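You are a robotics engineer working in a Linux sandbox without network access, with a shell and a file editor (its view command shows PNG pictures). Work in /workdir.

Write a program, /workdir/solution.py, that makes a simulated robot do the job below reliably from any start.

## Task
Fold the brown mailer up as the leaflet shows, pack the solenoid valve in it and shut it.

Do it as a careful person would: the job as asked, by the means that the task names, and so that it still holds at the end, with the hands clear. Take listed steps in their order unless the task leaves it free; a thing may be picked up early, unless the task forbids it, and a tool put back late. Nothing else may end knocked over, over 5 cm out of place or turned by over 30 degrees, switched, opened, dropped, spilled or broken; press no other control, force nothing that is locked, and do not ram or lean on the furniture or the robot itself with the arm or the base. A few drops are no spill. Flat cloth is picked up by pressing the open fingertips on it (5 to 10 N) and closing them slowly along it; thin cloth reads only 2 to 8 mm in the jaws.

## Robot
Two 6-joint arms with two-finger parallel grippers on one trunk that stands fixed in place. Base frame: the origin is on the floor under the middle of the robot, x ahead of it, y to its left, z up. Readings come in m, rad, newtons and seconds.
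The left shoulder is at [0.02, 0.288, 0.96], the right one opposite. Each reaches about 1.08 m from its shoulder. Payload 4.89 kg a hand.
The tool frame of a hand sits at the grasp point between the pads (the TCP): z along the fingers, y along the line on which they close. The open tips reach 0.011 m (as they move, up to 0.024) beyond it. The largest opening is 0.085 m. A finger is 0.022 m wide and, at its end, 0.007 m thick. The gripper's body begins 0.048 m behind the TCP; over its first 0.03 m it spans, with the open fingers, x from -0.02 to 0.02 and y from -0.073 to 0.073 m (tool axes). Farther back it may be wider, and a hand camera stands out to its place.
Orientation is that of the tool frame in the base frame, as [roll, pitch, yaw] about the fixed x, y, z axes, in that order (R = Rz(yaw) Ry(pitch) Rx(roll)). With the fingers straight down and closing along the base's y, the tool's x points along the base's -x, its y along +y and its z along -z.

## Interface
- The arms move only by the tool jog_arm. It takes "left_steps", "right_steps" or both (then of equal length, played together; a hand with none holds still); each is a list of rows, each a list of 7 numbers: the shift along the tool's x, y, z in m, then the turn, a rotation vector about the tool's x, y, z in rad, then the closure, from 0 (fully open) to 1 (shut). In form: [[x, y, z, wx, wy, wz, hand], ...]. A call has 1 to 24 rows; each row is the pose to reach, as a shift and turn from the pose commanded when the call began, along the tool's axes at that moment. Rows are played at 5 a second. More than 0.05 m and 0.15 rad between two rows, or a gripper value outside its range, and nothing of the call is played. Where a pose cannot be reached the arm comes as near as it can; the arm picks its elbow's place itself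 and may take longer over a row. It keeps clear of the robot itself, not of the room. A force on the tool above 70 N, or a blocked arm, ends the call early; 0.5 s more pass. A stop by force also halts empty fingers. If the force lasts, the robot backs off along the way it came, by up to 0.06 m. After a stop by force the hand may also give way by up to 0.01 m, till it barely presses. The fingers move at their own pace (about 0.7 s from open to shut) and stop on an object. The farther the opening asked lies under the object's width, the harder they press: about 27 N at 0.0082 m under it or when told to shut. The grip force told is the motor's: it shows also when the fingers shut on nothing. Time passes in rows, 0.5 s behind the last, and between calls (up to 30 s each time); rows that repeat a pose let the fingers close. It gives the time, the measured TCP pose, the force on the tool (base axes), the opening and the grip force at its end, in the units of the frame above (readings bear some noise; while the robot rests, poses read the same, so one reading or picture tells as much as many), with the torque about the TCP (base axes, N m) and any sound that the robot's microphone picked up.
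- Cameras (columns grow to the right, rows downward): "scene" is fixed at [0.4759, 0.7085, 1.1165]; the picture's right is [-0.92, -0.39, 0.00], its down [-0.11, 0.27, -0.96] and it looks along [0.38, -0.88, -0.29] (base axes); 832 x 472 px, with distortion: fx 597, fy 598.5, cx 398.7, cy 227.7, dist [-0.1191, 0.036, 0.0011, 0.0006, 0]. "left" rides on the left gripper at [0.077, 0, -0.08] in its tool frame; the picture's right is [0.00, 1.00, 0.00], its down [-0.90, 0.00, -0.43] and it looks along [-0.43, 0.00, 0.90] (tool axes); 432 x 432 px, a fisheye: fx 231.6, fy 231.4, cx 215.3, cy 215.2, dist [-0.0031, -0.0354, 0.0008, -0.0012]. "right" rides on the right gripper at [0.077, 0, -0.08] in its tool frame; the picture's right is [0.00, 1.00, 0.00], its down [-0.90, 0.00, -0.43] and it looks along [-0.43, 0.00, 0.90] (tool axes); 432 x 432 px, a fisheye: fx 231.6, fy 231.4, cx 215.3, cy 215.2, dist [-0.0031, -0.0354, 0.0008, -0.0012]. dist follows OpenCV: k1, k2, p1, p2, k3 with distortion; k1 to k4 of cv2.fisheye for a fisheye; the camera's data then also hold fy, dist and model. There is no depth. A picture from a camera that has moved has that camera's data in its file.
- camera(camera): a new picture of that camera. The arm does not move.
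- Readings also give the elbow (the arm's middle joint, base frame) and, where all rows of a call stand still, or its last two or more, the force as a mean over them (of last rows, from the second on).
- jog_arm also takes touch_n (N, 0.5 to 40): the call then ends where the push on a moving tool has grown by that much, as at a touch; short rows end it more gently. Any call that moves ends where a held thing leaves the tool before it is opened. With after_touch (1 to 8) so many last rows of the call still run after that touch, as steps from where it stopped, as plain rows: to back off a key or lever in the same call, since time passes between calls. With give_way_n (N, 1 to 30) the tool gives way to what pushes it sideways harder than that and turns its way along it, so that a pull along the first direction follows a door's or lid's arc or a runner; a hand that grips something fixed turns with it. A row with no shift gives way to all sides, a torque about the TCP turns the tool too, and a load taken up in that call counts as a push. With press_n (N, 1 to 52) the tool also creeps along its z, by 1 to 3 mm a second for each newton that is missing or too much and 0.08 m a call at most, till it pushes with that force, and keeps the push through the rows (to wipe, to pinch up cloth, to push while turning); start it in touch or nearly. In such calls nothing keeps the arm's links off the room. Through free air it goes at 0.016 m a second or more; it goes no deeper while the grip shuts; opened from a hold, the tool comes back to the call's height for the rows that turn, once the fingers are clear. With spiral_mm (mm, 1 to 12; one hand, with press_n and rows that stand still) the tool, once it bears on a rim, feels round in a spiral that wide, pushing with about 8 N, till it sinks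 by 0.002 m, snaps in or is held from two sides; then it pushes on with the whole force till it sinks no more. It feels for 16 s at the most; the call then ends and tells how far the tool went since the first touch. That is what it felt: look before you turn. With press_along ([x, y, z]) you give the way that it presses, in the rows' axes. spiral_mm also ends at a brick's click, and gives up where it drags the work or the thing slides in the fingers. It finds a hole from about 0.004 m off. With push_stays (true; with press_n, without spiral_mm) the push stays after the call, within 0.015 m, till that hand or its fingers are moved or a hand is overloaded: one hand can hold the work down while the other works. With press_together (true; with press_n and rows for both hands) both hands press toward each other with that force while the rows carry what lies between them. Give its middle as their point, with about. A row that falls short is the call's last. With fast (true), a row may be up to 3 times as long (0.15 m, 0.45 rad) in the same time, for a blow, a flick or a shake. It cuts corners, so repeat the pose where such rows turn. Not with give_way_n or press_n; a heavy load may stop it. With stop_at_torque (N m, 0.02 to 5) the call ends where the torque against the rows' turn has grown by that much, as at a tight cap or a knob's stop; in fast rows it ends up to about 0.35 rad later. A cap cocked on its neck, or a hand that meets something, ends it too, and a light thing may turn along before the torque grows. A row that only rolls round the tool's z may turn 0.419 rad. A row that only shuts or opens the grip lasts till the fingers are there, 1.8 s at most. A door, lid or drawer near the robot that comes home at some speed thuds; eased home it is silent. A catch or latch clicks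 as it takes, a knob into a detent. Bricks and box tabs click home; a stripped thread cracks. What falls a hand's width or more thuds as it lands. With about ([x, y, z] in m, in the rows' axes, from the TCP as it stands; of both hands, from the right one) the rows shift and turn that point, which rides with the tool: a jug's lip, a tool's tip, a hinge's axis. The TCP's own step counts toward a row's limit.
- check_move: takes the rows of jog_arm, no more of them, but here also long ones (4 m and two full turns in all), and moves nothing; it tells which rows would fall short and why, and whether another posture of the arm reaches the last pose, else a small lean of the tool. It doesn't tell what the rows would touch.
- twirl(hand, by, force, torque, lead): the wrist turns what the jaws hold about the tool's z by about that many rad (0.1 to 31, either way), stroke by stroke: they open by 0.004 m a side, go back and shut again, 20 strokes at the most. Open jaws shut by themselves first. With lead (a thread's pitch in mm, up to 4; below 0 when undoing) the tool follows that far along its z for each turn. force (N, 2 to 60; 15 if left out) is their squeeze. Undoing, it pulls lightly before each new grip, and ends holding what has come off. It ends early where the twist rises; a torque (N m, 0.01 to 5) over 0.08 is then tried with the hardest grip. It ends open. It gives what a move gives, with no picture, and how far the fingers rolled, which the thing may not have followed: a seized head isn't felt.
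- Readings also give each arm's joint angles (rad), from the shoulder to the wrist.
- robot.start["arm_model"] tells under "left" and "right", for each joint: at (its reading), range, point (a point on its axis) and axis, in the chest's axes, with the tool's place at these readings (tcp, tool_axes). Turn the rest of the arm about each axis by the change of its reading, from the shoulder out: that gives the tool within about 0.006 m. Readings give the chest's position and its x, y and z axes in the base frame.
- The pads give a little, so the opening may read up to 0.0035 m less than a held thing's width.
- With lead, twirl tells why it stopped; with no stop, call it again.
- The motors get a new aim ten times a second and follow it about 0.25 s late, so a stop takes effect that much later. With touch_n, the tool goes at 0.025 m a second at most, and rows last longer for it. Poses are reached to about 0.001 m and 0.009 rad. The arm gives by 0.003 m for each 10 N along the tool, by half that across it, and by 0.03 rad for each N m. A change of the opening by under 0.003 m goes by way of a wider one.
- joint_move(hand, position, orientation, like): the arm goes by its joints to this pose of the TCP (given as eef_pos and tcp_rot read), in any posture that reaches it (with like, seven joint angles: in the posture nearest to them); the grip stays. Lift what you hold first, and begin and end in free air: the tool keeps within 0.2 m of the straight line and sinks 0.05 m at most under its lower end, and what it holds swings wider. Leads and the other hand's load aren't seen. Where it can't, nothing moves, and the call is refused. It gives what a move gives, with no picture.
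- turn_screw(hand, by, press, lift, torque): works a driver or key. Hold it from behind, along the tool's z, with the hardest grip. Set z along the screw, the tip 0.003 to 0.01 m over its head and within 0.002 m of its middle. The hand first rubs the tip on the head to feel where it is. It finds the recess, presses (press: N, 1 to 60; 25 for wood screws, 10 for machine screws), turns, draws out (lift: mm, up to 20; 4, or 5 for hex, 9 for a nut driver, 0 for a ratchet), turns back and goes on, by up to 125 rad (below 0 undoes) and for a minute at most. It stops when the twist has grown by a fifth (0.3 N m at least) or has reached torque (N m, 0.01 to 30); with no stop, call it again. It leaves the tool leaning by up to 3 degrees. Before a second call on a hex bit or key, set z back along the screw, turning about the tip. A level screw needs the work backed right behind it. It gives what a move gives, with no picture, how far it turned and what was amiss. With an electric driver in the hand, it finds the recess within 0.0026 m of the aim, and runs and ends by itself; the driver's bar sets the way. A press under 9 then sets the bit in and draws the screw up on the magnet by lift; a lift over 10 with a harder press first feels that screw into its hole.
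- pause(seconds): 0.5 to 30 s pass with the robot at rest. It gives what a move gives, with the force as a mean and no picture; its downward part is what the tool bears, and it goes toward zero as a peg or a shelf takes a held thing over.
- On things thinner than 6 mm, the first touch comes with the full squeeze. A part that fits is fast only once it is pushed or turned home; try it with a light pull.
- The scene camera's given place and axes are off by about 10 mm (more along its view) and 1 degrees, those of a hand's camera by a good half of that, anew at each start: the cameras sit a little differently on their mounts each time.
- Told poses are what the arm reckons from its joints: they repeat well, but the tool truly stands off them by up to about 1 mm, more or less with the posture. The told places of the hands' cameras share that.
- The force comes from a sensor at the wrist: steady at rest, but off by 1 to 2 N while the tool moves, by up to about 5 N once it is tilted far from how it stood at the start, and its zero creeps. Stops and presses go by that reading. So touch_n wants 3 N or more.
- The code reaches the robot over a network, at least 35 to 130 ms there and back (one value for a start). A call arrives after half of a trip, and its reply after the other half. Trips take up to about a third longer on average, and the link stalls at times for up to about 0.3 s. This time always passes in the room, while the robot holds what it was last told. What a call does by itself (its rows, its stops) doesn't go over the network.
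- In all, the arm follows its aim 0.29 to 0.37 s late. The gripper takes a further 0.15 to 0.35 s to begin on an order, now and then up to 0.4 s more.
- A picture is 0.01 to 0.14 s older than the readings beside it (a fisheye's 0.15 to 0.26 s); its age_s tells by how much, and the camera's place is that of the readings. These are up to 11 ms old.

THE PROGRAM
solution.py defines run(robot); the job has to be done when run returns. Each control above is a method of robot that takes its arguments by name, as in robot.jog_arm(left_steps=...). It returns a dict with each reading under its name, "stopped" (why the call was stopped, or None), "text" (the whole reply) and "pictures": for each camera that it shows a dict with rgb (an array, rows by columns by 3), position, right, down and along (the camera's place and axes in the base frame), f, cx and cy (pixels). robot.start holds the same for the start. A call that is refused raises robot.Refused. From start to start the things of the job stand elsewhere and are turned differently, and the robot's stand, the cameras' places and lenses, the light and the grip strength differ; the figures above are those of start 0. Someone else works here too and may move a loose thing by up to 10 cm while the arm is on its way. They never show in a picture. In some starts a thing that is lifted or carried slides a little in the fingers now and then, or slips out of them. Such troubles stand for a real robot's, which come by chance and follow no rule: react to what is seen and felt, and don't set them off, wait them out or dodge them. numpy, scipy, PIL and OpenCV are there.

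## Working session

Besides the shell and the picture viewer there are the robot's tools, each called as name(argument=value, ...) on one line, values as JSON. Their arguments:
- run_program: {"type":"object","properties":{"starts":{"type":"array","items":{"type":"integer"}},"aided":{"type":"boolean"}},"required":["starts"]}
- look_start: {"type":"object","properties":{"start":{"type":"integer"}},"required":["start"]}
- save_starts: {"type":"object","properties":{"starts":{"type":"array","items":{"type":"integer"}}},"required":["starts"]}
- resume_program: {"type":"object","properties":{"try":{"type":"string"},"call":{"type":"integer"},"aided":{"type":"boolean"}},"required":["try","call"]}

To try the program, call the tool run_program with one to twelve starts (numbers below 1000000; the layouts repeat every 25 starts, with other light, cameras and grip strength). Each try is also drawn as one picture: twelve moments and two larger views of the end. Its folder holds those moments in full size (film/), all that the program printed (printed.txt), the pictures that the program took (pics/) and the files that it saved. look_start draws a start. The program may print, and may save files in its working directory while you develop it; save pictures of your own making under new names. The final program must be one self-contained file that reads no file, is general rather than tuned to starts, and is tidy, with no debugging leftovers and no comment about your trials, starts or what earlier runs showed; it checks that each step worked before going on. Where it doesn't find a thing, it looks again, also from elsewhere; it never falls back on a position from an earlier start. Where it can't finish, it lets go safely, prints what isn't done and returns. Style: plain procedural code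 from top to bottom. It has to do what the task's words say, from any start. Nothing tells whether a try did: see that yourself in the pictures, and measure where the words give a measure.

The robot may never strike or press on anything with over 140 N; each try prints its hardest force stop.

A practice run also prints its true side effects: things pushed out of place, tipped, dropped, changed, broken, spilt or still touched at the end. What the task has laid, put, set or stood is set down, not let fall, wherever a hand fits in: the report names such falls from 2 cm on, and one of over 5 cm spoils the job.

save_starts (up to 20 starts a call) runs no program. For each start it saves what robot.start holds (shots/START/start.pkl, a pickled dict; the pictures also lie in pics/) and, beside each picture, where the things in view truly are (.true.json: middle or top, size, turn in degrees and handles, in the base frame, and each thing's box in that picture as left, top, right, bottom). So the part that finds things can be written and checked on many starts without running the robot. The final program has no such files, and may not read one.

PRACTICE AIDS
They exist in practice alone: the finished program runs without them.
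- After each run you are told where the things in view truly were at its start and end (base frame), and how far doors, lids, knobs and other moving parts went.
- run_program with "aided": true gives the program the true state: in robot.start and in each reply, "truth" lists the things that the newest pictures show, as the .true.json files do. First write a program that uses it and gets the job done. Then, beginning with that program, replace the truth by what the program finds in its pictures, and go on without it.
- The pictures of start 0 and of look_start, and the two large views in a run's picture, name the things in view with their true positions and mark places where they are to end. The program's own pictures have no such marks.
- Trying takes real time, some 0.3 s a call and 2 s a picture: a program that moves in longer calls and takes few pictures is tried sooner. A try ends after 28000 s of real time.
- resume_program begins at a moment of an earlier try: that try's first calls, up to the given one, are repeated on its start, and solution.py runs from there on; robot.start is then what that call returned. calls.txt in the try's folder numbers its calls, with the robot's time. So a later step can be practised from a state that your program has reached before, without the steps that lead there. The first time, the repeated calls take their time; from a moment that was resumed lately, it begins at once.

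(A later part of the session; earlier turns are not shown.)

```bash
cd /workdir && cat src/c_vision.py src/e_run.py
```

```text
# ---------------------------------------------------------------- seeing

TABLE_COLOUR = np.array([79, 111, 112])
HIDDEN, TOP, FLOOR, CARD, GREY = range(5)


def as_view(hand, picture):
    """A hand camera's picture, balanced on the table's colour, with its pixels sorted into classes."""
    rgb = cv2.GaussianBlur(picture['rgb'].astype(np.float32), (0, 0), 0.7) + 1
    contrast = lambda a, b: (rgb[..., a] - rgb[..., b]) / (rgb[..., a] + rgb[..., b])
    teal = (contrast(0, 1) < -0.1) & (abs(contrast(1, 2)) < 0.08) & (rgb[..., 1] > 40)
    if teal.sum() > 2000:
        rgb *= (TABLE_COLOUR / np.median(rgb[teal], 0)).astype(np.float32)
    warm, lit = contrast(0, 2), rgb.max(2) > 25
    kind = np.full(warm.shape, GREY, np.uint8)
    kind[lit & (contrast(0, 1) < -0.09) & (abs(contrast(1, 2)) < 0.08)] = TOP
    kind[lit & (warm > 0.08) & (warm < 0.19) & (rgb[..., 0] < 95)] = FLOOR
    kind[lit & ((warm > 0.22) | (warm > 0.15) & (rgb[..., 0] > 105))] = CARD
    kind[cv2.morphologyEx(np.uint8(kind == GREY), cv2.MORPH_TOPHAT, np.ones((5, 5))) > 0] = HIDDEN
    kind[np.hypot(*(np.indices(warm.shape) - 215)) > 235] = HIDDEN
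    axes = np.column_stack([picture[key] for key in ('right', 'down', 'along')])
    view = SimpleNamespace(hand=hand, told=frame(axes, picture['position']), warm=warm, kind=kind, dist=picture['dist'],
                           focal=np.array([picture['f'], picture['fy']]), centre=np.array([picture['cx'], picture['cy']]))
    inner, tip = opening(hand) / 2 - 3, tip_reach(opening(hand)) + 4
    finger = [(inner, tip), (inner + 19, tip), (inner + 19, tip - 36), (inner + 38, tip - 42), (inner + 45, -90), (-1, -90), (-1, -50), (inner, tip - 44)]
    for side in (-1, 1):
        for x in (-13, 0, 13, 18):
            cv2.fillPoly(kind, [np.int32(project(view, to_base(measured(hand), [(x, side * y, z) for y, z in finger])))], HIDDEN)
    return view


def look(hands=HANDS):
    views = []
    for hand in hands:
        reply = S.robot.camera(camera=hand)
        views.append(as_view(hand, reply['pictures'][hand]))
        keep(hand, reply)
    return views


def camera_frame(view, mounts=None):
    mount = (mounts or S.mounts)[view.hand]
    return view.told @ frame(Rotation.from_rotvec(np.radians(mount[3:])).as_matrix(), mount[:3] / 1000)


def project(view, points, mounts=None):
    C = camera_frame(view, mounts)
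    P = (points - C[:3, 3]) @ C[:3, :3]
    r = np.hypot(P[..., 0], P[..., 1]) + 1e-9
    angle = np.minimum(np.arctan2(r, P[..., 2]), 1.35)
    bent = angle * np.polyval([*view.dist[::-1], 1], angle ** 2)
    return P[..., :2] * (bent / r)[..., None] * view.focal + view.centre


def sample(image, pixels, way=cv2.INTER_NEAREST):
    return cv2.remap(image, pixels.astype(np.float32), None, way)


def table_grid(xs, ys, mm):
    """Points over the table at a height; rows run along y."""
    return np.stack(np.broadcast_arrays(xs[None, :], ys[:, None], TABLE + mm / 1000), -1)


def seen_at(view, points):
    """The pixel classes at points that the camera does not see too obliquely."""
    sight = camera_frame(view)[:3, 3] - points
    return sample(view.kind, project(view, points)) * (np.hypot(sight[..., 0], sight[..., 1]) < 1.6 * sight[..., 2])


def search(views, layers, xs, ys, yaws):
    """Tries a template at every place and turn; a layer is (points in mm, their height, the worth of each pixel class)."""
    cell = (xs[1] - xs[0]) * 1000
    half = int(max(np.linalg.norm(points, axis=1).max() for points, _, _ in layers) / cell) + 2
    wide = [np.arange(-half, len(v) + half) * cell / 1000 + v[0] for v in (xs, ys)]
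    maps = [np.float32(sum(np.array(worth)[seen_at(view, table_grid(*wide, z))] for view in views)) for _, z, worth in layers]
    best = -np.inf, None
    for yaw in yaws:
        score = 0
        for (points, _, _), evidence in zip(layers, maps):
            template = np.zeros((2 * half + 1,) * 2, np.float32)
            cells = np.round(points @ rot(UP, yaw)[:2, :2].T / cell).astype(int) + half
            np.add.at(template, (cells[:, 1], cells[:, 0]), 1)
            score = score + cv2.matchTemplate(evidence, template, cv2.TM_CCORR)
        row, column = np.unravel_index(score.argmax(), score.shape)
        if score[row, column] > best[0]:
            best = score[row, column], lying(xs[column], ys[row], yaw)
    return best[0] / sum(len(points) for points, _, _ in layers), best[1]


def covered(view, frames):
    """The pixels that the mailer covers."""
    mask = np.zeros(view.kind.shape, np.uint8)
    for name, part in MAILER.items():
        for z in (-THICK / 2, THICK / 2):
            cv2.fillPoly(mask, [np.int32(project(view, placed(frames[name], part.rim + z * UP)) * 16)], 1, shift=4)
    return mask


def agreement(views, M, fold):
    frames = part_frames(M, fold)
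    return sum(np.array([0, -1, -1, 1, -0.5])[view.kind[covered(view, frames) > 0]].sum() for view in views)


def outline_matches(view, frames, reach):
    """Where the mailer's silhouette stands against the table: per part, its points, their normals and the edge found along these."""
    mask, eye = covered(view, frames), camera_frame(view)[:3, 3]
    offsets = np.arange(-reach - 3, reach + 3.1, 0.5)
    matches = []
    for name, part in MAILER.items():
        F = frames[name]
        sight = placed(np.linalg.inv(F), eye) - part.rim
        rise = -np.sign(sight[:, 2] * (sight * part.outward).sum(1))[:, None] * UP
        points = part.rim + rise * THICK / 2
        pixels, along, beyond = project(view, placed(F, np.stack([points, points + np.cross(UP, part.outward), points + part.outward + rise])))
        normals = (along - pixels)[:, ::-1] * [1, -1]
        normals *= (np.sign((normals * (beyond - pixels)).sum(1)) / (np.linalg.norm(normals, axis=1) + 1e-9))[:, None]
        line = pixels[:, None] + offsets[None, :, None] * normals[:, None]
        warm, kind = sample(view.warm, line, cv2.INTER_LINEAR), sample(view.kind, line)
        fall = (warm[:, 4:-8] - warm[:, 8:-4]) * ((kind[:, 1:-11] == CARD) & (kind[:, 11:-1] == TOP))
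        peak = (fall * (1 - 0.5 * abs(offsets[6:-6]) / reach)).argmax(1)
        window = np.maximum(warm[:, 5:-7] - warm[:, 7:-5], 0) ** 2 * (abs(np.arange(fall.shape[1]) - peak[:, None]) <= 3)
        found = window @ offsets[6:-6] / (window.sum(1) + 1e-12)
        good = (fall.max(1) > 0.05) & (sample(mask, line[:, len(offsets) // 2 + 5][None])[0] == 0)
        if good.any():
            matches.append((name, points[good], normals[good], (pixels + found[:, None] * normals)[good]))
    return matches


def fit(views, M, fold, slack, calibrate=False):
    """Lays the mailer's silhouette on the pictures; gives its frame, its folds and how many points fit in each picture.

    `slack` tells by how many degrees each fold may be off. With `calibrate` the cameras' mounts are found too.
    """
    names = list(slack)
    spread = np.array([20, 20, 8, *slack.values()] + [5, 5, 5, 0.6, 0.6, 0.6] * 2 * calibrate, float)

    def state(x):
        moved = M @ frame(rot(UP, x[2]), [x[0] / 1000, x[1] / 1000, 0])
        return moved, {**fold, **{name: fold.get(name, 0) + x[3 + i] for i, name in enumerate(names)}}

    def errors(x):
        frames = part_frames(*state(x))
        mounts = dict(zip(HANDS, x[-12:].reshape(2, 6))) if calibrate else None
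        return [((project(view, np.vstack([placed(frames[name], points) for name, points, _, _ in found]), mounts)
                  - np.vstack([m[3] for m in found])) * np.vstack([m[2] for m in found])).sum(1) if found else np.zeros(0)
                for view, found in zip(views, matches)]

    x = np.zeros(len(spread))
    for reach in (12, 10, 7, 5, 3, 3):
        if calibrate:
            S.mounts = dict(zip(HANDS, x[-12:].reshape(2, 6)))
        matches = [outline_matches(view, part_frames(*state(x)), reach) for view in views]
        error = np.concatenate(errors(x))
        slope = np.column_stack([(np.concatenate(errors(x + 0.01 * e)) - error) / 0.01 for e in np.eye(len(x))])
        change = np.zeros(len(x))
        for _ in range(4):
            weight = 0.5 / (1 + ((error + slope @ change) / (reach / 4)) ** 2)
            change = -np.linalg.solve(slope.T * weight @ slope + np.diag(spread ** -2), slope.T * weight @ error + x / spread ** 2)
        x = x + change
    return (*state(x), [int((abs(error) < 1).sum()) for error in errors(x)])


def face_points(part, spacing):
    low, high = part.corners.min(0), part.corners.max(0)
    grid = np.mgrid[low[0] + spacing / 2:high[0]:spacing, low[1] + spacing / 2:high[1]:spacing].reshape(2, -1).T
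    return np.array([[x, y, 0] for x, y in grid if cv2.pointPolygonTest(np.float32(part.corners), (x, y), False) > 0])


def search_mailer(views, fold):
    """The flat blank may lie any way round; once folding has begun, its front is towards the robot."""
    frames = part_frames(np.eye(4), fold)
    points = np.vstack([placed(frames[name], face_points(part, 5)) for name, part in MAILER.items()]) * 1000
    levels = np.round(points[:, 2] / 15)
    layers = [(points[levels == level, :2], points[levels == level, 2].mean(), [0, -1, -0.5, 1, 0]) for level in np.unique(levels)]
    return search(views, layers, np.arange(0.5, 1.05, 0.005), np.arange(-0.45, 0.45, 0.005), range(-130, -49, 5) if fold else range(0, 360, 5))


def search_valve(views, xs, ys, yaws):
    patch = lambda x, y0, y1: np.mgrid[-x:x + 1:3, y0:y1 + 1:3].reshape(2, -1).T
    barbs, around = patch(36, -18, -12), patch(48, -43, 41)
    away = np.maximum(abs(around[:, 0]) - 17, abs(around[:, 1] + 2) - 28)
    around = around[(away > 5) & (away < 15) & (abs(around[:, 1] + 15) > 11)]
    return search(views, [(patch(15, -28, -4), 27, [0, -1, 0, 1, -0.3]), (patch(13.5, 0, 24), 26, [0, -1, 0, -1, 1]),
                          (barbs[abs(barbs[:, 0]) > 20], 13, [0, -1, 0, 1, -0.3]), (around[::2], 15, [0, 1, -1, -0.8, -1])], xs, ys, yaws)


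def span(middle, half, step):
    return middle + np.arange(-half, half + step / 2, step)


def find_valve(views, enough=0.63):
    """The valve's frame from the picture that shows it best, or None."""
    found = []
    for view in views:
        _, V = search_valve([view], np.arange(S.edge, 1.05, 0.003), np.arange(-0.7, 0.45, 0.003), range(0, 360, 15))
        found.append(search_valve([view], span(V[0, 3], 0.008, 0.001), span(V[1, 3], 0.008, 0.001), span(yaw_of(V), 18, 3)))
    score, V = max(found, key=lambda hit: hit[0])
    log('valve score %.2f' % score)
    return V if score > enough else None


def table_edge(views):
    """Where along x the table's top begins, from cameras that stand over it."""
    xs, ys = np.arange(0.40, 0.85, 0.0005), np.arange(-0.35, 0.35, 0.005)
    found = []
    for view in views:
        pixels = project(view, table_grid(xs, ys, 0))
        warm, kind = sample(view.warm, pixels, cv2.INTER_LINEAR), sample(view.kind, pixels)
        fall = (warm[:, 8:-16] - warm[:, 16:-8]) * ((kind[:, :-24] == FLOOR) & (kind[:, 24:] == TOP))
        edge = xs[12:-12][fall.argmax(1)]
        found += list(edge[(fall.max(1) > 0.1) & (edge < camera_frame(view)[0, 3] - 0.01)])
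    return np.median(found) if len(found) > 30 else None


# ---------------------------------------------------------------- finding things

def overview(x, y, height, turn=0, apart=140, tilt=0):
    """Pictures from both hands, held over a place on the table."""
    F = lying(min(x, 0.76), np.clip(y, -0.2, 0.2), -90)
    move(**{hand: tool(F, [SIGN[hand] * apart, 0, height], lean(turn - 90, tilt)) for hand in HANDS}, rest=1)
    return look()


def find_mailer(views, shapes=({},)):
    """Searches the whole table for the mailer in one of these shapes, from other places too if need be."""
    for x, y in ((0.72, 0), (0.68, -0.12), (0.68, 0.12), (None, None)):
        found = []
        for fold in shapes:
            score, M = search_mailer(views, fold)
            M, _, counts = fit(views, M, fold, {})
            log('search %.2f' % score, counts)
            found.append((sum(counts) * (score > 0.7), M))
        count, M = max(found, key=lambda hit: hit[0])
        if count > 100:
            return M
        if x is not None:
            views = overview(x, y, 290)
    raise Failed('the mailer is not to be seen')


def take_bearings():
    """Finds the blank and the table's edge; the blank's outline also tells how the cameras sit on the hands."""
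    views = [as_view(hand, S.last['pictures'][hand]) for hand in HANDS]
    for _ in range(3):
        M = find_mailer(views)
        x, y, _ = to_base(M, MIDDLE)
        S.views = overview(x, y, 70, 0, 110, 20) + overview(x, y, 170, -75) + overview(x, y, 170, 75) + overview(x, y, 270)
        S.mailer, _, counts = fit(S.views, M, {}, {}, calibrate=True)
        S.edge, views = table_edge(S.views), S.views[-2:]
        compare('bearings', counts, S.edge)
        if sorted(counts)[2] > 70 and S.edge is not None:
            return
    raise Failed('the blank and the edge of the table could not be measured')


def seek_valve(views):
    """The valve's frame; where the pictures do not show it, the right hand looks along the table."""
    for x, y in ((0.74, -0.36), (0.88, -0.36), (0.74, -0.52), (0.74, -0.18), (None, None)):
        V = find_valve(views)
        if V is not None:
            return V
        if x is not None:
            move(right=tool(lying(x, y, -90), [0, 0, 260], lean(-90, 10), 62), rest=1)
            views = look(['right'])
    raise Failed('the valve is not to be seen')


def survey(expected, station=lookout, hands=HANDS):
    """Measures where the mailer lies and how far the parts in `expected` are folded."""
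    for _ in range(3):
        move(**{hand: station(S.mailer, hand) for hand in hands}, rest=1)
        S.views = look(hands)
        guess = {**S.fold, **expected}
        slack = {name: 8 if name in expected else 4 for name in guess}
        M, fold, counts = fit(S.views, S.mailer, guess, slack)
        for name in expected:
            scores = {angle: agreement(S.views, M, {**fold, name: angle}) for angle in range(0, 125, 5)}
            best = max(scores, key=scores.get)
            log('   scan', name, round(fold[name]), best, scores[best] - agreement(S.views, M, fold))
            if scores[best] > agreement(S.views, M, fold) + 250:
                M, fold, counts = fit(S.views, M, {**fold, name: best}, slack)
        fits = np.mean(counts) > 80
        if fits and gap(M, S.mailer)[0] < 0.012:
            S.mailer = M
            S.fold.update({name: fold[name] for name in expected})
            compare('survey', counts, expected)
            return
        S.mailer = M if fits else find_mailer(S.views, (guess, S.fold))
    raise Failed('the mailer could not be measured')


# ---------------------------------------------------------------- the job

AT_EDGE, CLEAR_OF_EDGE = 0.030, 0.078


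def withdraw():
    """Sets down what is carried, opens the fingers a little and lifts both hands clear."""
    for hand in HANDS:
        resync(hand)
    if S.carrying:
        move(right=raised(S.aim['right'], -tip_height('right')), touch_n=8, carrying=True)
        S.carrying = False
    move(**{hand: opened(S.aim[hand], min(opening(hand) + 20, OPENING)) for hand in HANDS}, rest=4)
    move(**{hand: drawn(S.aim[hand], 50) for hand in HANDS}, rest=2)
    for hand in HANDS:
        resync(hand)
    move(**{hand: raised(S.aim[hand], max(0, 230 - tip_height(hand))) for hand in HANDS})


def attempt(action, *arguments):
    """Whether an action went well; where an arm is stopped on the way, the hands are lifted clear."""
    try:
        return action(*arguments) is not False
    except Failed:
        withdraw()
        return False


def sweep(M, goal):
    """Points that the blank's rim passes on its way to the goal."""
    rim = np.vstack([part.rim for part in MAILER.values()])[::4] - MIDDLE
    start, end = (T @ frame(p=np.divide(MIDDLE, 1000)) for T in (M, goal))
    return np.vstack([to_base(between(start, end, t), rim) for t in np.linspace(0, 1, 20)])


def move_valve_aside():
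    """Sets the valve down on a free spot if it lies in the blank's way."""
    swept = sweep(S.mailer, lying(S.edge + AT_EDGE, 0, -90))
    room = lambda point: np.linalg.norm(swept[:, :2] - point[:2], axis=1).min()
    patch = table_grid(span(0, 0.06, 0.015), span(0, 0.06, 0.015), 0)
    free = lambda point: np.any([seen_at(view, patch + [*point, 0]) == TOP for view in S.views], 0).all()
    spots = [np.array([x, y]) for x in S.edge + np.arange(0.10, 0.25, 0.03) for y in np.arange(-0.34, -0.62, -0.02)]
    spots = [spot for spot in spots if room(spot) > 0.11 and free(spot)]
    views = S.views
    for _ in range(4):
        V = seek_valve(views)
        log('valve room %.3f' % room(V[:2, 3]), len(spots))
        if room(V[:2, 3]) > 0.075 or not spots:
            return
        G = lying(*min(spots, key=lambda spot: np.linalg.norm(spot - [S.edge + 0.14, -0.34])), -90)
        move(left=raised(lookout(lying(S.edge + 0.1, 0.1, -90), 'left'), 80))
        grip = pick_valve(V)
        if grip and put_valve(grip, G, 0, 15):
            return
        views = look(['right'])
    raise Failed('the valve could not be moved out of the way')


def bring_blank_to_edge():
    goal = lying(S.edge + AT_EDGE, 0, -90)
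    for _ in range(20):
        views = overview(*to_base(S.mailer, MIDDLE)[:2], 200)
        S.mailer = M = find_mailer(views)
        compare('slide')
        if abs(M[0, 3] - goal[0, 3]) < 0.003 and abs(M[1, 3]) < 0.015 and abs(wrap(yaw_of(M) + 90)) < 1.6:
            return
        shift, turn = next_stroke(M, goal)
        attempt(stroke, M, shift, turn)
        S.mailer = frame(p=shift) @ M
    raise Failed('the blank does not slide to the edge')


def slide_mailer(x, y):
    attempt(drag, S.mailer, np.array([x, y, 0]))
    S.mailer = frame(p=[x, y, 0]) @ S.mailer
    survey({})


def shift_mailer(from_edge):
    """Keeps the middle of the base at that distance from the table's edge."""
    if max(S.fold.values(), default=0) < 15 and abs(wrap(yaw_of(S.mailer) + 90)) > 5:
        bring_blank_to_edge()
    for _ in range(5):
        x, y = S.edge + from_edge - S.mailer[0, 3], -S.mailer[1, 3]
        if abs(x) < 0.008 and abs(y) < 0.04:
            return
        slide_mailer(x, y * (abs(y) > 0.02))
    raise Failed('the mailer does not slide into place')


def fold_step(action, hands, expected, short, at_edge=True, station=lookout):
    """Repeats an action until it tells of no fault and the folds are seen within `short` degrees of the expected ones."""
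    for _ in range(3):
        if at_edge:
            shift_mailer(AT_EDGE)
        sound = attempt(action, S.mailer, *hands)
        survey(expected, station)
        if sound and all(S.fold[name] > angle - short for name, angle in expected.items()):
            return
    raise Failed('it did not stay folded: ' + ', '.join(expected))


def coil_in_box():
    """Where in the box the valve's grey coil is seen, or None."""
    move(right=tool(S.mailer, [0, 15, 130], lean(-90, 22), 62), rest=1)
    view = look(['right'])[0]
    move(right=lookout(S.mailer, 'right'))
    inside = np.moveaxis(np.mgrid[-90:91, -46:47, 28:29], 0, -1)[:, :, 0]
    coil = inside[abs(sample(view.warm, project(view, to_base(S.mailer, inside))) - 0.07) < 0.1]
    log('coil area', len(coil), coil.mean(0).round() if len(coil) else '')
    return coil.mean(0) if len(coil) > 300 else None


def bring_valve():
    """Carries the valve low over the table and wide of the standing lid, then over the right wall into the box."""
    V = seek_valve(S.views)
    behind = min(to_local(S.mailer, V[:3, 3])[1], 150)
    grip = pick_valve(V)
    if not (grip and carry_valve(grip, S.mailer, [(285, behind, 15), (240, 0, 15)])):
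        return False
    survey({}, hands=['left'])
    return carry_valve(grip, S.mailer, [(215, 0, 15), (155, 0, 84), (0, 0, 84)]) and put_valve(grip, S.mailer, THICK, 25)


def make_room():
    """Draws the empty box away from a valve that has fallen beside it."""
    V = find_valve(S.views)
    if (V is None or to_local(S.mailer, V[:3, 3])[0] < 200) and S.mailer[1, 3] < 0.06:
        slide_mailer(0, 0.08)


def pack_valve():
    shift_mailer(CLEAR_OF_EDGE)
    coil = None
    for _ in range(7):
        if coil is None:
            seated = attempt(bring_valve)
        elif abs(coil[0]) > 15:
            attempt(centre_valve, S.mailer, coil)
        else:
            seated = attempt(reseat_valve, S.mailer, coil)
        survey({})
        coil = coil_in_box()
        if coil is None:
            make_room()
        elif seated and abs(coil[0]) < 25:
            return
    if coil is None or abs(coil[0]) > 25:
        raise Failed('the valve did not get into the box')


def run(robot):
    S.robot, S.last, S.clicks, S.carrying, S.fold = robot, robot.start, 0, False, {}
    S.aim = {hand: (measured(hand), 1 - opening(hand) / OPENING) for hand in HANDS}
    S.mounts = {hand: np.zeros(6) for hand in HANDS}
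    to_do = ['folding the mailer up', 'packing the valve', 'shutting the lid']
    try:
        take_bearings()
        move_valve_aside()
        bring_blank_to_edge()
        fold_step(fold_back_wall, [], {'back wall': 75}, 13)
        fold_step(fold_front_wall, [], {'front wall': 76}, 13)
        for hand in HANDS:
            fold_step(fold_ears, [hand], {hand + ' front ear': 89, hand + ' back ear': 89}, 18)
        for hand in HANDS:
            fold_step(raise_side, [hand], {hand + ' outer wall': 46}, 10)
        for hand in HANDS:
            fold_step(roll_side, [hand], {hand + ' outer wall': 90, hand + ' wall top': 90, hand + ' inner wall': 90, 'front wall': 88, 'back wall': 88}, 25)
        to_do.pop(0)
        pack_valve()
        to_do.pop(0)
        for hand in HANDS:
            fold_step(fold_wing, [hand], {hand + ' wing': 93}, 12, at_edge=False)
        fold_step(crease_flap, [], {'lid': 24, 'tuck flap': 54}, 14, at_edge=False)
        fold_step(shut_lid, [], {'lid': 91, 'tuck flap': 90}, 8, at_edge=False, station=low_lookout)
        print('The mailer is folded, packed and shut.')
    except (Failed, robot.Refused) as trouble:
        print(f'Not done: {", ".join(to_do)} ({trouble}).')
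    try:
        withdraw()
    except (Failed, robot.Refused) as trouble:
        print(f'The hands could not be lifted clear ({trouble}).')
```

```bash
cd /workdir && cat src/d_steps.py
```

```text
# ---------------------------------------------------------------- sliding the blank

FOLLOW_SHIFT, FOLLOW_TURN, FOLLOW_ONE = 0.68, 0.43, 0.85
SLIDING_PRESS = 12
MIDDLE = [0, 45, 0]


def sliders(middle, angle):
    """Both hands' poses over the blank, 160 mm apart."""
    F = lying(middle[0], middle[1], -90)
    return {hand: touch(F, rot(UP, angle) @ [SIGN[hand] * 80, 0, 4], UP, sided(hand, -50, 20)) for hand in HANDS}


def next_stroke(M, goal):
    """The shift and turn of the blank's middle for one stroke; long turns are made farther from the edge."""
    turn = wrap(yaw_of(goal) - yaw_of(M))
    shift = to_base(goal, MIDDLE) + [0.035 * (abs(turn) > 50), 0, 0] - to_base(M, MIDDLE)
    return shift * min(1, 0.12 / max(np.linalg.norm(shift), 1e-6)), np.clip(turn, -36, 36)


def stroke(M, shift, turn):
    """Two fingertips press on the blank and drag it; it follows only a part of their way."""
    drag, swing = shift / FOLLOW_SHIFT, turn / FOLLOW_TURN
    start = to_base(M, MIDDLE) - (drag - shift) / 2
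    start[0] = max(start[0], S.edge + 0.015 + 0.08 * abs(np.sin(np.radians(swing / 2))) - min(drag[0], 0))
    path = [sliders(start + t * drag, (t - 0.5) * swing) for t in np.linspace(0, 1, 9)]
    down = (path[0]['left'][0][:3, :3].T @ -UP).tolist()
    move(**{hand: [raised(path[0][hand], mm) for mm in (70, 12, 0)] for hand in HANDS})
    move(**path[0], rest=3, press_n=SLIDING_PRESS, press_along=down)
    sunk = {hand: (S.aim[hand][0] - path[0][hand][0])[2, 3] * 1000 for hand in HANDS}
    move(**{hand: [raised(row[hand], sunk[hand]) for row in path[1:]] for hand in HANDS}, press_n=SLIDING_PRESS, press_along=down)
    show('dragged', M)
    move(**{hand: raised(S.aim[hand], 50) for hand in HANDS}, rest=2)
    for hand in HANDS:
        resync(hand)


def drag(M, shift):
    """One fingertip presses on the base and drags the mailer, however far it is folded."""
    at = lambda z: touch(M, [0, 5, z], UP, lean(-90, 14))
    down = (at(0)[0][:3, :3].T @ -UP).tolist()
    move(left=lookout(frame(p=[0, max(shift[1], 0) / FOLLOW_ONE, 0]) @ M, 'left'), right=[at(130), at(60), at(5)])
    move(right=at(5), rest=4, press_n=SLIDING_PRESS, press_along=down)
    show('pressed', M)
    move(right=(frame(p=shift / FOLLOW_ONE) @ S.aim['right'][0], 1), step=10, press_n=SLIDING_PRESS, press_along=down)
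    show('dragged', M)
    let_go('right', 130)


# ---------------------------------------------------------------- walls and ears

def lookout(M, hand):
    return tool(M, [SIGN[hand] * 175, -30, 165], sided(hand, -30, 25, 60))


def low_lookout(M, hand):
    """From here a lid that is ajar shows over the side walls."""
    return tool(M, [SIGN[hand] * 175, -55, 85], sided(hand, -10, 32), OPENING)


def hold_base(M, hand, y):
    """The way of a hand that comes to hold the base down."""
    return [touch(M, [SIGN[hand] * x, v, z], UP, sided(hand, -20, 29, 70)) for x, v, z in ((60, -10, 110), (33, y, 60), (33, y, 6))]


def lid_lifter(M, angle):
    """The left fingertips behind the back wall and lid; they work their way in as these rise."""
    a = np.radians(angle)
    keys = [0, 40, 75, 90, 100, 110, 120, 140]
    x, out, behind, side, tilt = (np.interp(angle, keys, values) for values in (
        [-66, -55, -55, -55, -55, -60, -66, -66], [174, 174, 170, 165, 125, 80, 46, 44], [26, 24, 16, 10, 10, 11, 12, 11],
        [172, 175, 172, 150, 150, 150, 155, 165], [60, 60, 60, 58, 55, 48, 42, 35]))
    y, z = 54 + out * np.cos(a) + behind * np.sin(a), 1.5 + out * np.sin(a) - behind * np.cos(a)
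    return tool(M, [x, y, max(z, 13)], lean(side, tilt, 180))


def fold_back_wall(M):
    """Pressing the overhanging front down tips the lid up, so that a finger gets under the tuck flap."""
    from_front = lambda y, z: touch(M, [0, y, z], UP, lean(-90, 60))
    beside = lambda z: tool(M, [-110, 228, z], lean(172, 60, 180))
    move(left=[tool(M, [-160, 100, 110], lean(180, 30, -120)), beside(45), beside(16)], right=[from_front(-80, 80), from_front(-80, 30), from_front(-80, 5)])
    move(right=from_front(-80, -13), step=5)
    show('seesaw', M)
    move(left=lid_lifter(M, 0))
    move(right=[from_front(-80, 25), from_front(10, 25), from_front(10, 5)], step=20)
    show('under', M)
    press('right', 25)
    move(left=[lid_lifter(M, a) for a in (*range(20, 80, 10), *range(80, 146, 5))])
    wait(4)
    show('back', M)
    move(left=[tool(M, [-70, 50, 56], lean(165, 45, 180)), tool(M, [-90, 85, 52], lean(165, 55, 180)), tool(M, [-170, 100, 70], lean(180, 55, 180))], step=20)
    let_go('right')
    move(left=[tool(M, [-200, 40, 110], lean(180, 40, -130)), lookout(M, 'left')], right=[from_front(-30, 60), lookout(M, 'right')])


def front_lifter(M, angle):
    a = np.radians(angle)
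    out, behind = (np.interp(angle, [0, 40, 100, 140], values) for values in ([36, 38, 42, 42], [23, 13, 9, 2]))
    return tool(M, [-40, -54 - out * np.cos(a) - behind * np.sin(a), 1.5 + out * np.sin(a) - behind * np.cos(a)], lean(-90, np.interp(angle, [0, 40], [42, 50])))


def fold_front_wall(M):
    under = raised(front_lifter(M, 0), -22)
    move(left=[tool(M, [-110, -130, 90], lean(-90, 42)), drawn(under, 90), under], right=hold_base(M, 'right', 18))
    press('right', 30)
    move(left=[front_lifter(M, a) for a in (*range(0, 140, 10), 141)])
    wait(4)
    show('front', M)
    move(left=[front_lifter(M, a) for a in range(130, 59, -10)] + [tool(M, [-100, -110, 50], lean(-90, 50))])
    leave_base(M, 'right')


def leave_base(M, holder):
    let_go(holder, 40)
    worker = OTHER[holder]
    move(**{holder: [hold_base(M, holder, 0)[0], lookout(M, holder)], worker: [raised(S.aim[worker], 60), lookout(M, worker)]})


def ear_pusher(M, hand, back, angle, clear=0):
    """The fingertips on the outside of an ear that is folded by `angle`."""
    s, t = SIGN[hand], 1 if back else -1
    wall, a = np.radians([78, angle])
    up, inward, out = np.array([0, t * np.cos(wall), np.sin(wall)]), np.array([0, -t * np.sin(wall), np.cos(wall)]), np.array([s, 0, 0])
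    normal = out * np.sin(a) - inward * np.cos(a)
    point = np.array([s * 90, t * 54, 1.5]) + up * 18 + (out * np.cos(a) + inward * np.sin(a)) * 33 + normal * (1.5 + clear)
    side, tilt = (np.interp(angle, [0, 60, 110, 155], values) for values in (
        ([15, 0, -40, -70], [45, 42, 30, 22]) if back else ([-50, -20, 0, 20], [25, 22, 18, 10])))
    return touch(M, point, normal, sided(hand, side, tilt, 90 + side))


def fold_ears(M, hand):
    """Card springs back by more than a third, so each ear is folded far over and held there."""
    holder = OTHER[hand]
    move(**{holder: hold_base(M, holder, 5), hand: tool(M, [SIGN[hand] * 200, 0, 90], sided(hand, 0, 30, 90))})
    press(holder, 25)
    for back in (True, False):
        start = ear_pusher(M, hand, back, 0, 12)
        move(**{hand: [drawn(start, 70), start] + [ear_pusher(M, hand, back, a) for a in (*range(0, 160, 15), 162)]})
        wait(4)
        show('ear', M)
        move(**{hand: [ear_pusher(M, hand, back, a) for a in range(140, 79, -15)] + [drawn(ear_pusher(M, hand, back, 80), 70)]})
    leave_base(M, holder)


def side_lifter(M, hand, angle, edge):
    """The fingertips under a side flap, where it overhangs the table's edge at y = `edge`."""
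    a = np.radians(angle)
    behind = np.interp(angle, [0, 45, 90], [23, 22, 16])
    x, z = 93.2 + 45 * np.cos(a) + behind * np.sin(a), 1.5 + 45 * np.sin(a) - behind * np.cos(a)
    y = np.interp(angle, [20, 60], [min(-44, edge - 13), -35])
    return tool(M, [SIGN[hand] * x, y, z], sided(hand, np.interp(angle, [0, 90], [-90, -70]), 55))


def raise_side(M, hand):
    holder = OTHER[hand]
    x = SIGN[hand] * 138
    edge = (S.edge - to_base(M, [x, 0, 0])[0]) * 1000
    at = lambda angle: side_lifter(M, hand, angle, edge)
    move(**{holder: hold_base(M, holder, 5), hand: [tool(M, [x, y, z], lean(-90, 55)) for y, z in ((-95, 60), (-78, -28))]})
    press(holder, 25)
    move(**{hand: [raised(at(0), -6)] + [at(a) for a in range(0, 91, 10)]})
    wait(4)
    show('side', M)
    move(**{hand: [at(a) for a in range(80, 39, -10)] + [drawn(at(40), 60)]})
    leave_base(M, holder)


# ---------------------------------------------------------------- rolling the side walls in

ROLL_OVER = [(190, 62, 60), (163, 70, 60), (148, 84, 55), (128, 96, 50), (107, 100, 45), (87, 99, 40), (69, 92, 35), (60, 84, 32), (54, 76, 30)]
ROLL_DOWN = [(50, 64, 25), (48, 50, 15), (49, 36, 5), (49, 23, 0)]


def roller(M, hand, x, z, tilt, width=48):
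    """Jaws astride a side wall, the inner fingertip at (x, z)."""
    s, a = SIGN[hand], np.radians(tilt)
    tip = [s * (x + np.cos(a) * width / 2), 0, z - np.sin(a) * width / 2]
    return tool(M, tip, rot([1, 0, 0], 8) @ sided(hand, 0, tilt, 90), width)


def on_roof(M, hand, z):
    """The fingertips flat across the top of a side wall."""
    return tool(M, [SIGN[hand] * 89, 0, z], sided(hand, 0, 0))


def hold_ears(M, hand):
    """Pushing both ears of one side down stands the front and back wall upright."""
    at = lambda z, width: tool(M, [SIGN[hand] * 90, 0, z], sided(hand, 0, 0), width)
    move(**{hand: [at(110, 44), at(62, 44)]}, rest=1)
    for z, width in ((53, 44), (48, 38), (44, 30), (40, 20)):
        move(**{hand: at(z, width)}, rest=2)
    press(hand, 20)
    show('ears held', M)


def ease_ears(hand):
    """Lets the walls back by a few degrees, or their corners would get under the side wall's top."""
    goal = tip_height(hand) + 3.7
    move(**{hand: raised(S.aim[hand], 9)}, rest=2)
    for _ in range(4):
        if abs(goal - tip_height(hand)) > 0.5:
            move(**{hand: raised(S.aim[hand], goal - tip_height(hand))}, rest=2)


def squeeze_side(M, hand):
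    """Closes the jaws on a side wall; the inner fingertip stays near the wall's foot, which rubs on the base."""
    at = lambda width: roller(M, hand, 95.5 - max(width, 10), np.interp(width, [26, 34, 42], [11.5, 15, 21]), 0, width)
    for widest in (42, 26, 26):
        move(**{hand: [at(width) for width in (*range(widest, 9, -4), 5)]}, rest=4)
        show('squeezed', M)
        if opening(hand) < 12:
            return
        move(**{hand: at(30)}, rest=3)


def roll_side(M, hand):
    """Rolls a side over its ears, squeezes the inner wall upright and presses its tabs into their slots."""
    holder, clicks, first = OTHER[hand], S.clicks, hand == HANDS[0]
    if S.fold[hand + ' outer wall'] < 70 and S.fold.get(hand + ' wall top', 0) + S.fold.get(hand + ' inner wall', 0) > 55:
        raise Failed('the side has sprung back curled')
    if S.fold[hand + ' outer wall'] < 36:
        raise_side(M, hand)
    if first:
        hold_ears(M, holder)
    else:
        move(**{holder: [on_roof(M, holder, 110), on_roof(M, holder, 60)]})
        press(holder, 25)
    over = [roller(M, hand, *key) for key in ROLL_OVER]
    move(**{hand: [tool(M, [SIGN[hand] * 220, -30, 100], sided(hand, -10, 55, 80), 48), over[0]]})
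    move(**{hand: over[1:]}, step=10, rest=2)
    show('over', M)
    if first:
        ease_ears(holder)
    show('eased', M)
    move(**{hand: [roller(M, hand, *key) for key in ROLL_DOWN]}, step=8)
    show('rolled', M)
    squeeze_side(M, hand)
    move(**{hand: roller(M, hand, 75, 12, 0, 30)}, rest=4)
    move(**{hand: [roller(M, hand, 75, 90, 0, 30), on_roof(M, hand, 90)]}, rest=4)
    show('released', M)
    move(**{hand: on_roof(M, hand, 62)})
    press(hand, 20)
    wait(1)
    show('roof', M)
    let_go(hand)
    let_go(holder, 40)
    move(**{h: [raised(S.aim[h], 40), lookout(M, h)] for h in HANDS})
    return S.clicks > clicks


# ---------------------------------------------------------------- the valve

def valve_grip(V):
    """The grip across the coil: the frame of the fingertips, and the hand's lean towards its camera and across that.

    The camera is turned towards the robot and away from the box; far out, the hand leans back to reach.
    """
    G = lying(*to_base(V, [0, 11, 0])[:2], yaw_of(V))
    if G[:2, 1] @ [1, 0.6] < 0:
        G = G @ frame(rot(UP, 180))
    shoulder = to_local(G, RIGHT_SHOULDER)
    need = np.degrees(np.arcsin(np.clip((np.linalg.norm(shoulder) - 890) / 260, 0, 0.45)))
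    pitch, skew = max(15, -need * unit(shoulder)[1]), need * unit(shoulder)[0]
    return SimpleNamespace(frame=G, pitch=pitch, skew=skew, height=6 + 30 * abs(np.sin(np.radians(skew))), middle=to_local(G, V[:3, 3]))


def valve_hand(grip, G, z, width=0, skew=0):
    """The hand with the valve's underside `z` above the table."""
    return opened(tool(G, [0, 0, z + grip.height], rot([0, 1, 0], skew) @ lean(-90, grip.pitch), 30), width)


def lift_valve(at):
    """Lowers the open jaws over the coil, shuts them and lifts; `at` gives the hand's pose for a height and an opening."""
    move(right=at(30))
    if move(right=at(0), touch_n=10) or tip_height('right') < 21:
        move(right=opened(S.aim['right'], 0), rest=4, carrying=True)
        S.carrying = 24 < opening('right') < 38
        if S.carrying and move(right=at(15, 0), carrying=True):
            return True
    release_valve()
    return False


def pick_valve(V):
    """Takes the valve off the table after a last look from close by; gives the grip, or None."""
    at = lambda z, width=62: valve_hand(grip, grip.frame, z, width, grip.skew)
    for _ in range(4):
        grip = valve_grip(V)
        move(right=[at(130), at(35)], rest=2)
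        V, before = find_valve(look(['right']), 0.5), V
        if V is not None and gap(V, before)[0] < 0.012 and gap(V, before)[1] < 0.2:
            grip = valve_grip(V)
            return grip if lift_valve(at) else None
        move(right=at(130))
        if V is None:
            break
    return None


def release_valve():
    move(right=opened(S.aim['right'], 56), rest=3)
    S.carrying = False
    resync('right')
    move(right=raised(S.aim['right'], 130 - tip_height('right')))


def carry_valve(grip, F, points):
    """Carries the valve through points of the frame F; False if it slipped out."""
    way = [valve_hand(grip, F @ frame(p=[x / 1000, (y - grip.middle[1]) / 1000, 0]), z) for x, y, z in points]
    if move(right=way, step=25, carrying=True) and opening('right') > 24:
        return True
    release_valve()
    return False


def put_valve(grip, F, floor, height):
    """Sets the valve down at the origin of F, by touch for the last `height` mm, since it may have slid in the fingers."""
    if not carry_valve(grip, F, [(0, 0, floor + height)]):
        return False
    move(right=raised(S.aim['right'], -height - 1.5), touch_n=10, carrying=True)
    show('set down', F)
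    release_valve()
    return True


def brace(M):
    """The left hand holds the box down by its left wall."""
    move(left=[touch(M, [-89, -25, z], UP, lean(180, 25, -90)) for z in (120, 90, 59)])
    press('left', 20)


def centre_valve(M, coil):
    """Pushes a valve that has fallen into the box away from the wall, where a wing would land on it."""
    side = np.sign(coil[0])
    at = lambda x, z: tool(M, [side * x, np.clip(coil[1], -6, 16), z], rot([1, 0, 0], 10) @ lean(0, 0))
    brace(M)
    move(right=[at(73, 130), at(73, 70)], rest=2)
    move(right=at(73, 9), touch_n=5)
    show('touched', M)
    z = tip_height('right')
    move(right=[at(22, z), at(35, z), at(35, 130)], step=10)
    show('touched', M)
    let_go('left', 40)


def reseat_valve(M, coil):
    """Takes up a valve that has fallen into the box and sets it down in the middle."""
    grip = valve_grip(M @ frame(rot(UP, 180 * (coil[1] < 0)), [coil[0] / 1000, (coil[1] - 11 * np.sign(coil[1])) / 1000, 0]))
    at = lambda z, width=50: valve_hand(grip, grip.frame, z + THICK, width)
    move(right=at(100))
    return lift_valve(at) and put_valve(grip, M, THICK, 15)


# ---------------------------------------------------------------- the lid

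def wing_pusher(M, hand, angle, clear=0):
    s, a = SIGN[hand], np.radians(angle)
    normal = np.array([s * np.sin(a), np.cos(a), 0])
    point = np.array([s * (82 + 33 * np.cos(a)), 56 - 33 * np.sin(a), 116]) + normal * (1.5 + clear)
    side = np.interp(angle, [0, 60, 110, 155], [20, 0, -40, -65])
    return touch(M, point, normal, sided(hand, side, 45, 90 + side))


def fold_wing(M, hand):
    """One hand pinches the upright lid while the other folds a wing far over."""
    holder = OTHER[hand]
    pinch = lambda z, width: tool(M, [SIGN[holder] * 35, 56, z], sided(holder, 0, 25), width)
    start = wing_pusher(M, hand, 0, 18)
    move(**{holder: [raised(lookout(M, holder), 70), pinch(240, 72), pinch(148, 72)],
            hand: [tool(M, [SIGN[hand] * 190, 30, 175], sided(hand, 0, 35, 90)), drawn(start, 70), start]})
    move(**{holder: pinch(148, 0)}, rest=5)
    show('pinched', M)
    move(**{hand: [wing_pusher(M, hand, a) for a in (*range(0, 160, 15), 166)]})
    wait(4)
    show('wing', M)
    move(**{hand: [wing_pusher(M, hand, a) for a in range(150, 79, -15)] + [drawn(wing_pusher(M, hand, 80), 70)]})
    move(**{holder: [pinch(148, 60)] * 3 + [pinch(240, 60), raised(lookout(M, holder), 70), lookout(M, holder)], hand: lookout(M, hand)})


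def heading(angle):
    """The direction that leans by `angle` from upright towards the front."""
    return rot([1, 0, 0], angle) @ UP


def on_flap(lid, flap, along, off=0):
    return np.array([0, 55, 56]) + 105 * heading(lid) + along * heading(lid + flap) + off * heading(lid + flap - 90)


def astride(tilt):
    return rot([1, 0, 0], tilt) @ lean(0, 0)


def backstop(M, y):
    return touch(M, [0, y, 43], [0, 1, 0], lean(160, 45, -70))


def crease_flap(M):
    """The right hand pinches the tuck flap, bends it in and then bends the lid forward with it."""
    pinch = lambda lid, flap, width=0, along=10: tool(M, on_flap(lid, flap, along), astride(lid + flap), width)
    move(right=[raised(lookout(M, 'right'), 70), pinch(0, 0, 72, 75), pinch(0, 0, 72)])
    brace(M)
    move(right=pinch(0, 0), rest=5)
    show('flap pinched', M)
    move(right=[pinch(*key) for key in ((-3, 10), (-8, 25), (-10, 45), (-10, 60), (-10, 80), (-10, 101))])
    wait(2)
    show('flap', M)
    move(right=pinch(3, 88), step=20)
    let_go('left', 20)
    move(left=lookout(M, 'left'))
    move(right=[pinch(*key) for key in ((15, 76), (30, 61), (40, 52), (48, 45))], step=20)
    wait(2)
    move(right=[pinch(35, 55), pinch(25, 56)], step=20)
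    move(right=[pinch(25, 56, 30)] * 3 + [pinch(25, 56, 30, 75), lookout(M, 'right')])


def shut_lid(M):
    """With the left hand behind the box, the right straddles the lid's corner: one finger bends the flap in, the other lowers the lid."""
    at = lambda point, tilt: tool(M, point + heading(tilt - 90) * 22, astride(tilt), 44)
    tuck = [at(on_flap(lid, flap, 35, 1.5), tilt) for lid, flap, tilt in (
        (24, 57, 8), (36, 68, 8), (45, 85, 8), (50, 102, 10), (54, 112, 18), (60, 112, 24), (65, 110, 28))]
    home = [at([0, y, z], tilt) for y, z, tilt in ((-49, 66, 21), (-54, 65, 14), (-56, 65, 7), (-58, 64, 0), (-58, 64, -8))]
    move(left=[tool(M, [-140, 90, 90], lean(160, 45, -70)), backstop(M, 80), backstop(M, 62)], right=[raised(lookout(M, 'right'), 50), raised(tuck[0], 50), raised(tuck[0], 15)])
    move(left=backstop(M, 50), step=5)
    move(right=tuck, step=6)
    show('tucked', M)
    move(right=home, step=4)
    press('right', 12)
    wait(5)
    show('shut', M)
    tucked = tip_height('right') < 61
    let_go('right', 40)
    move(left=[backstop(M, 80), raised(backstop(M, 80), 80), lookout(M, 'left')], right=lookout(M, 'right'))
    wait(5)
    return tucked
```

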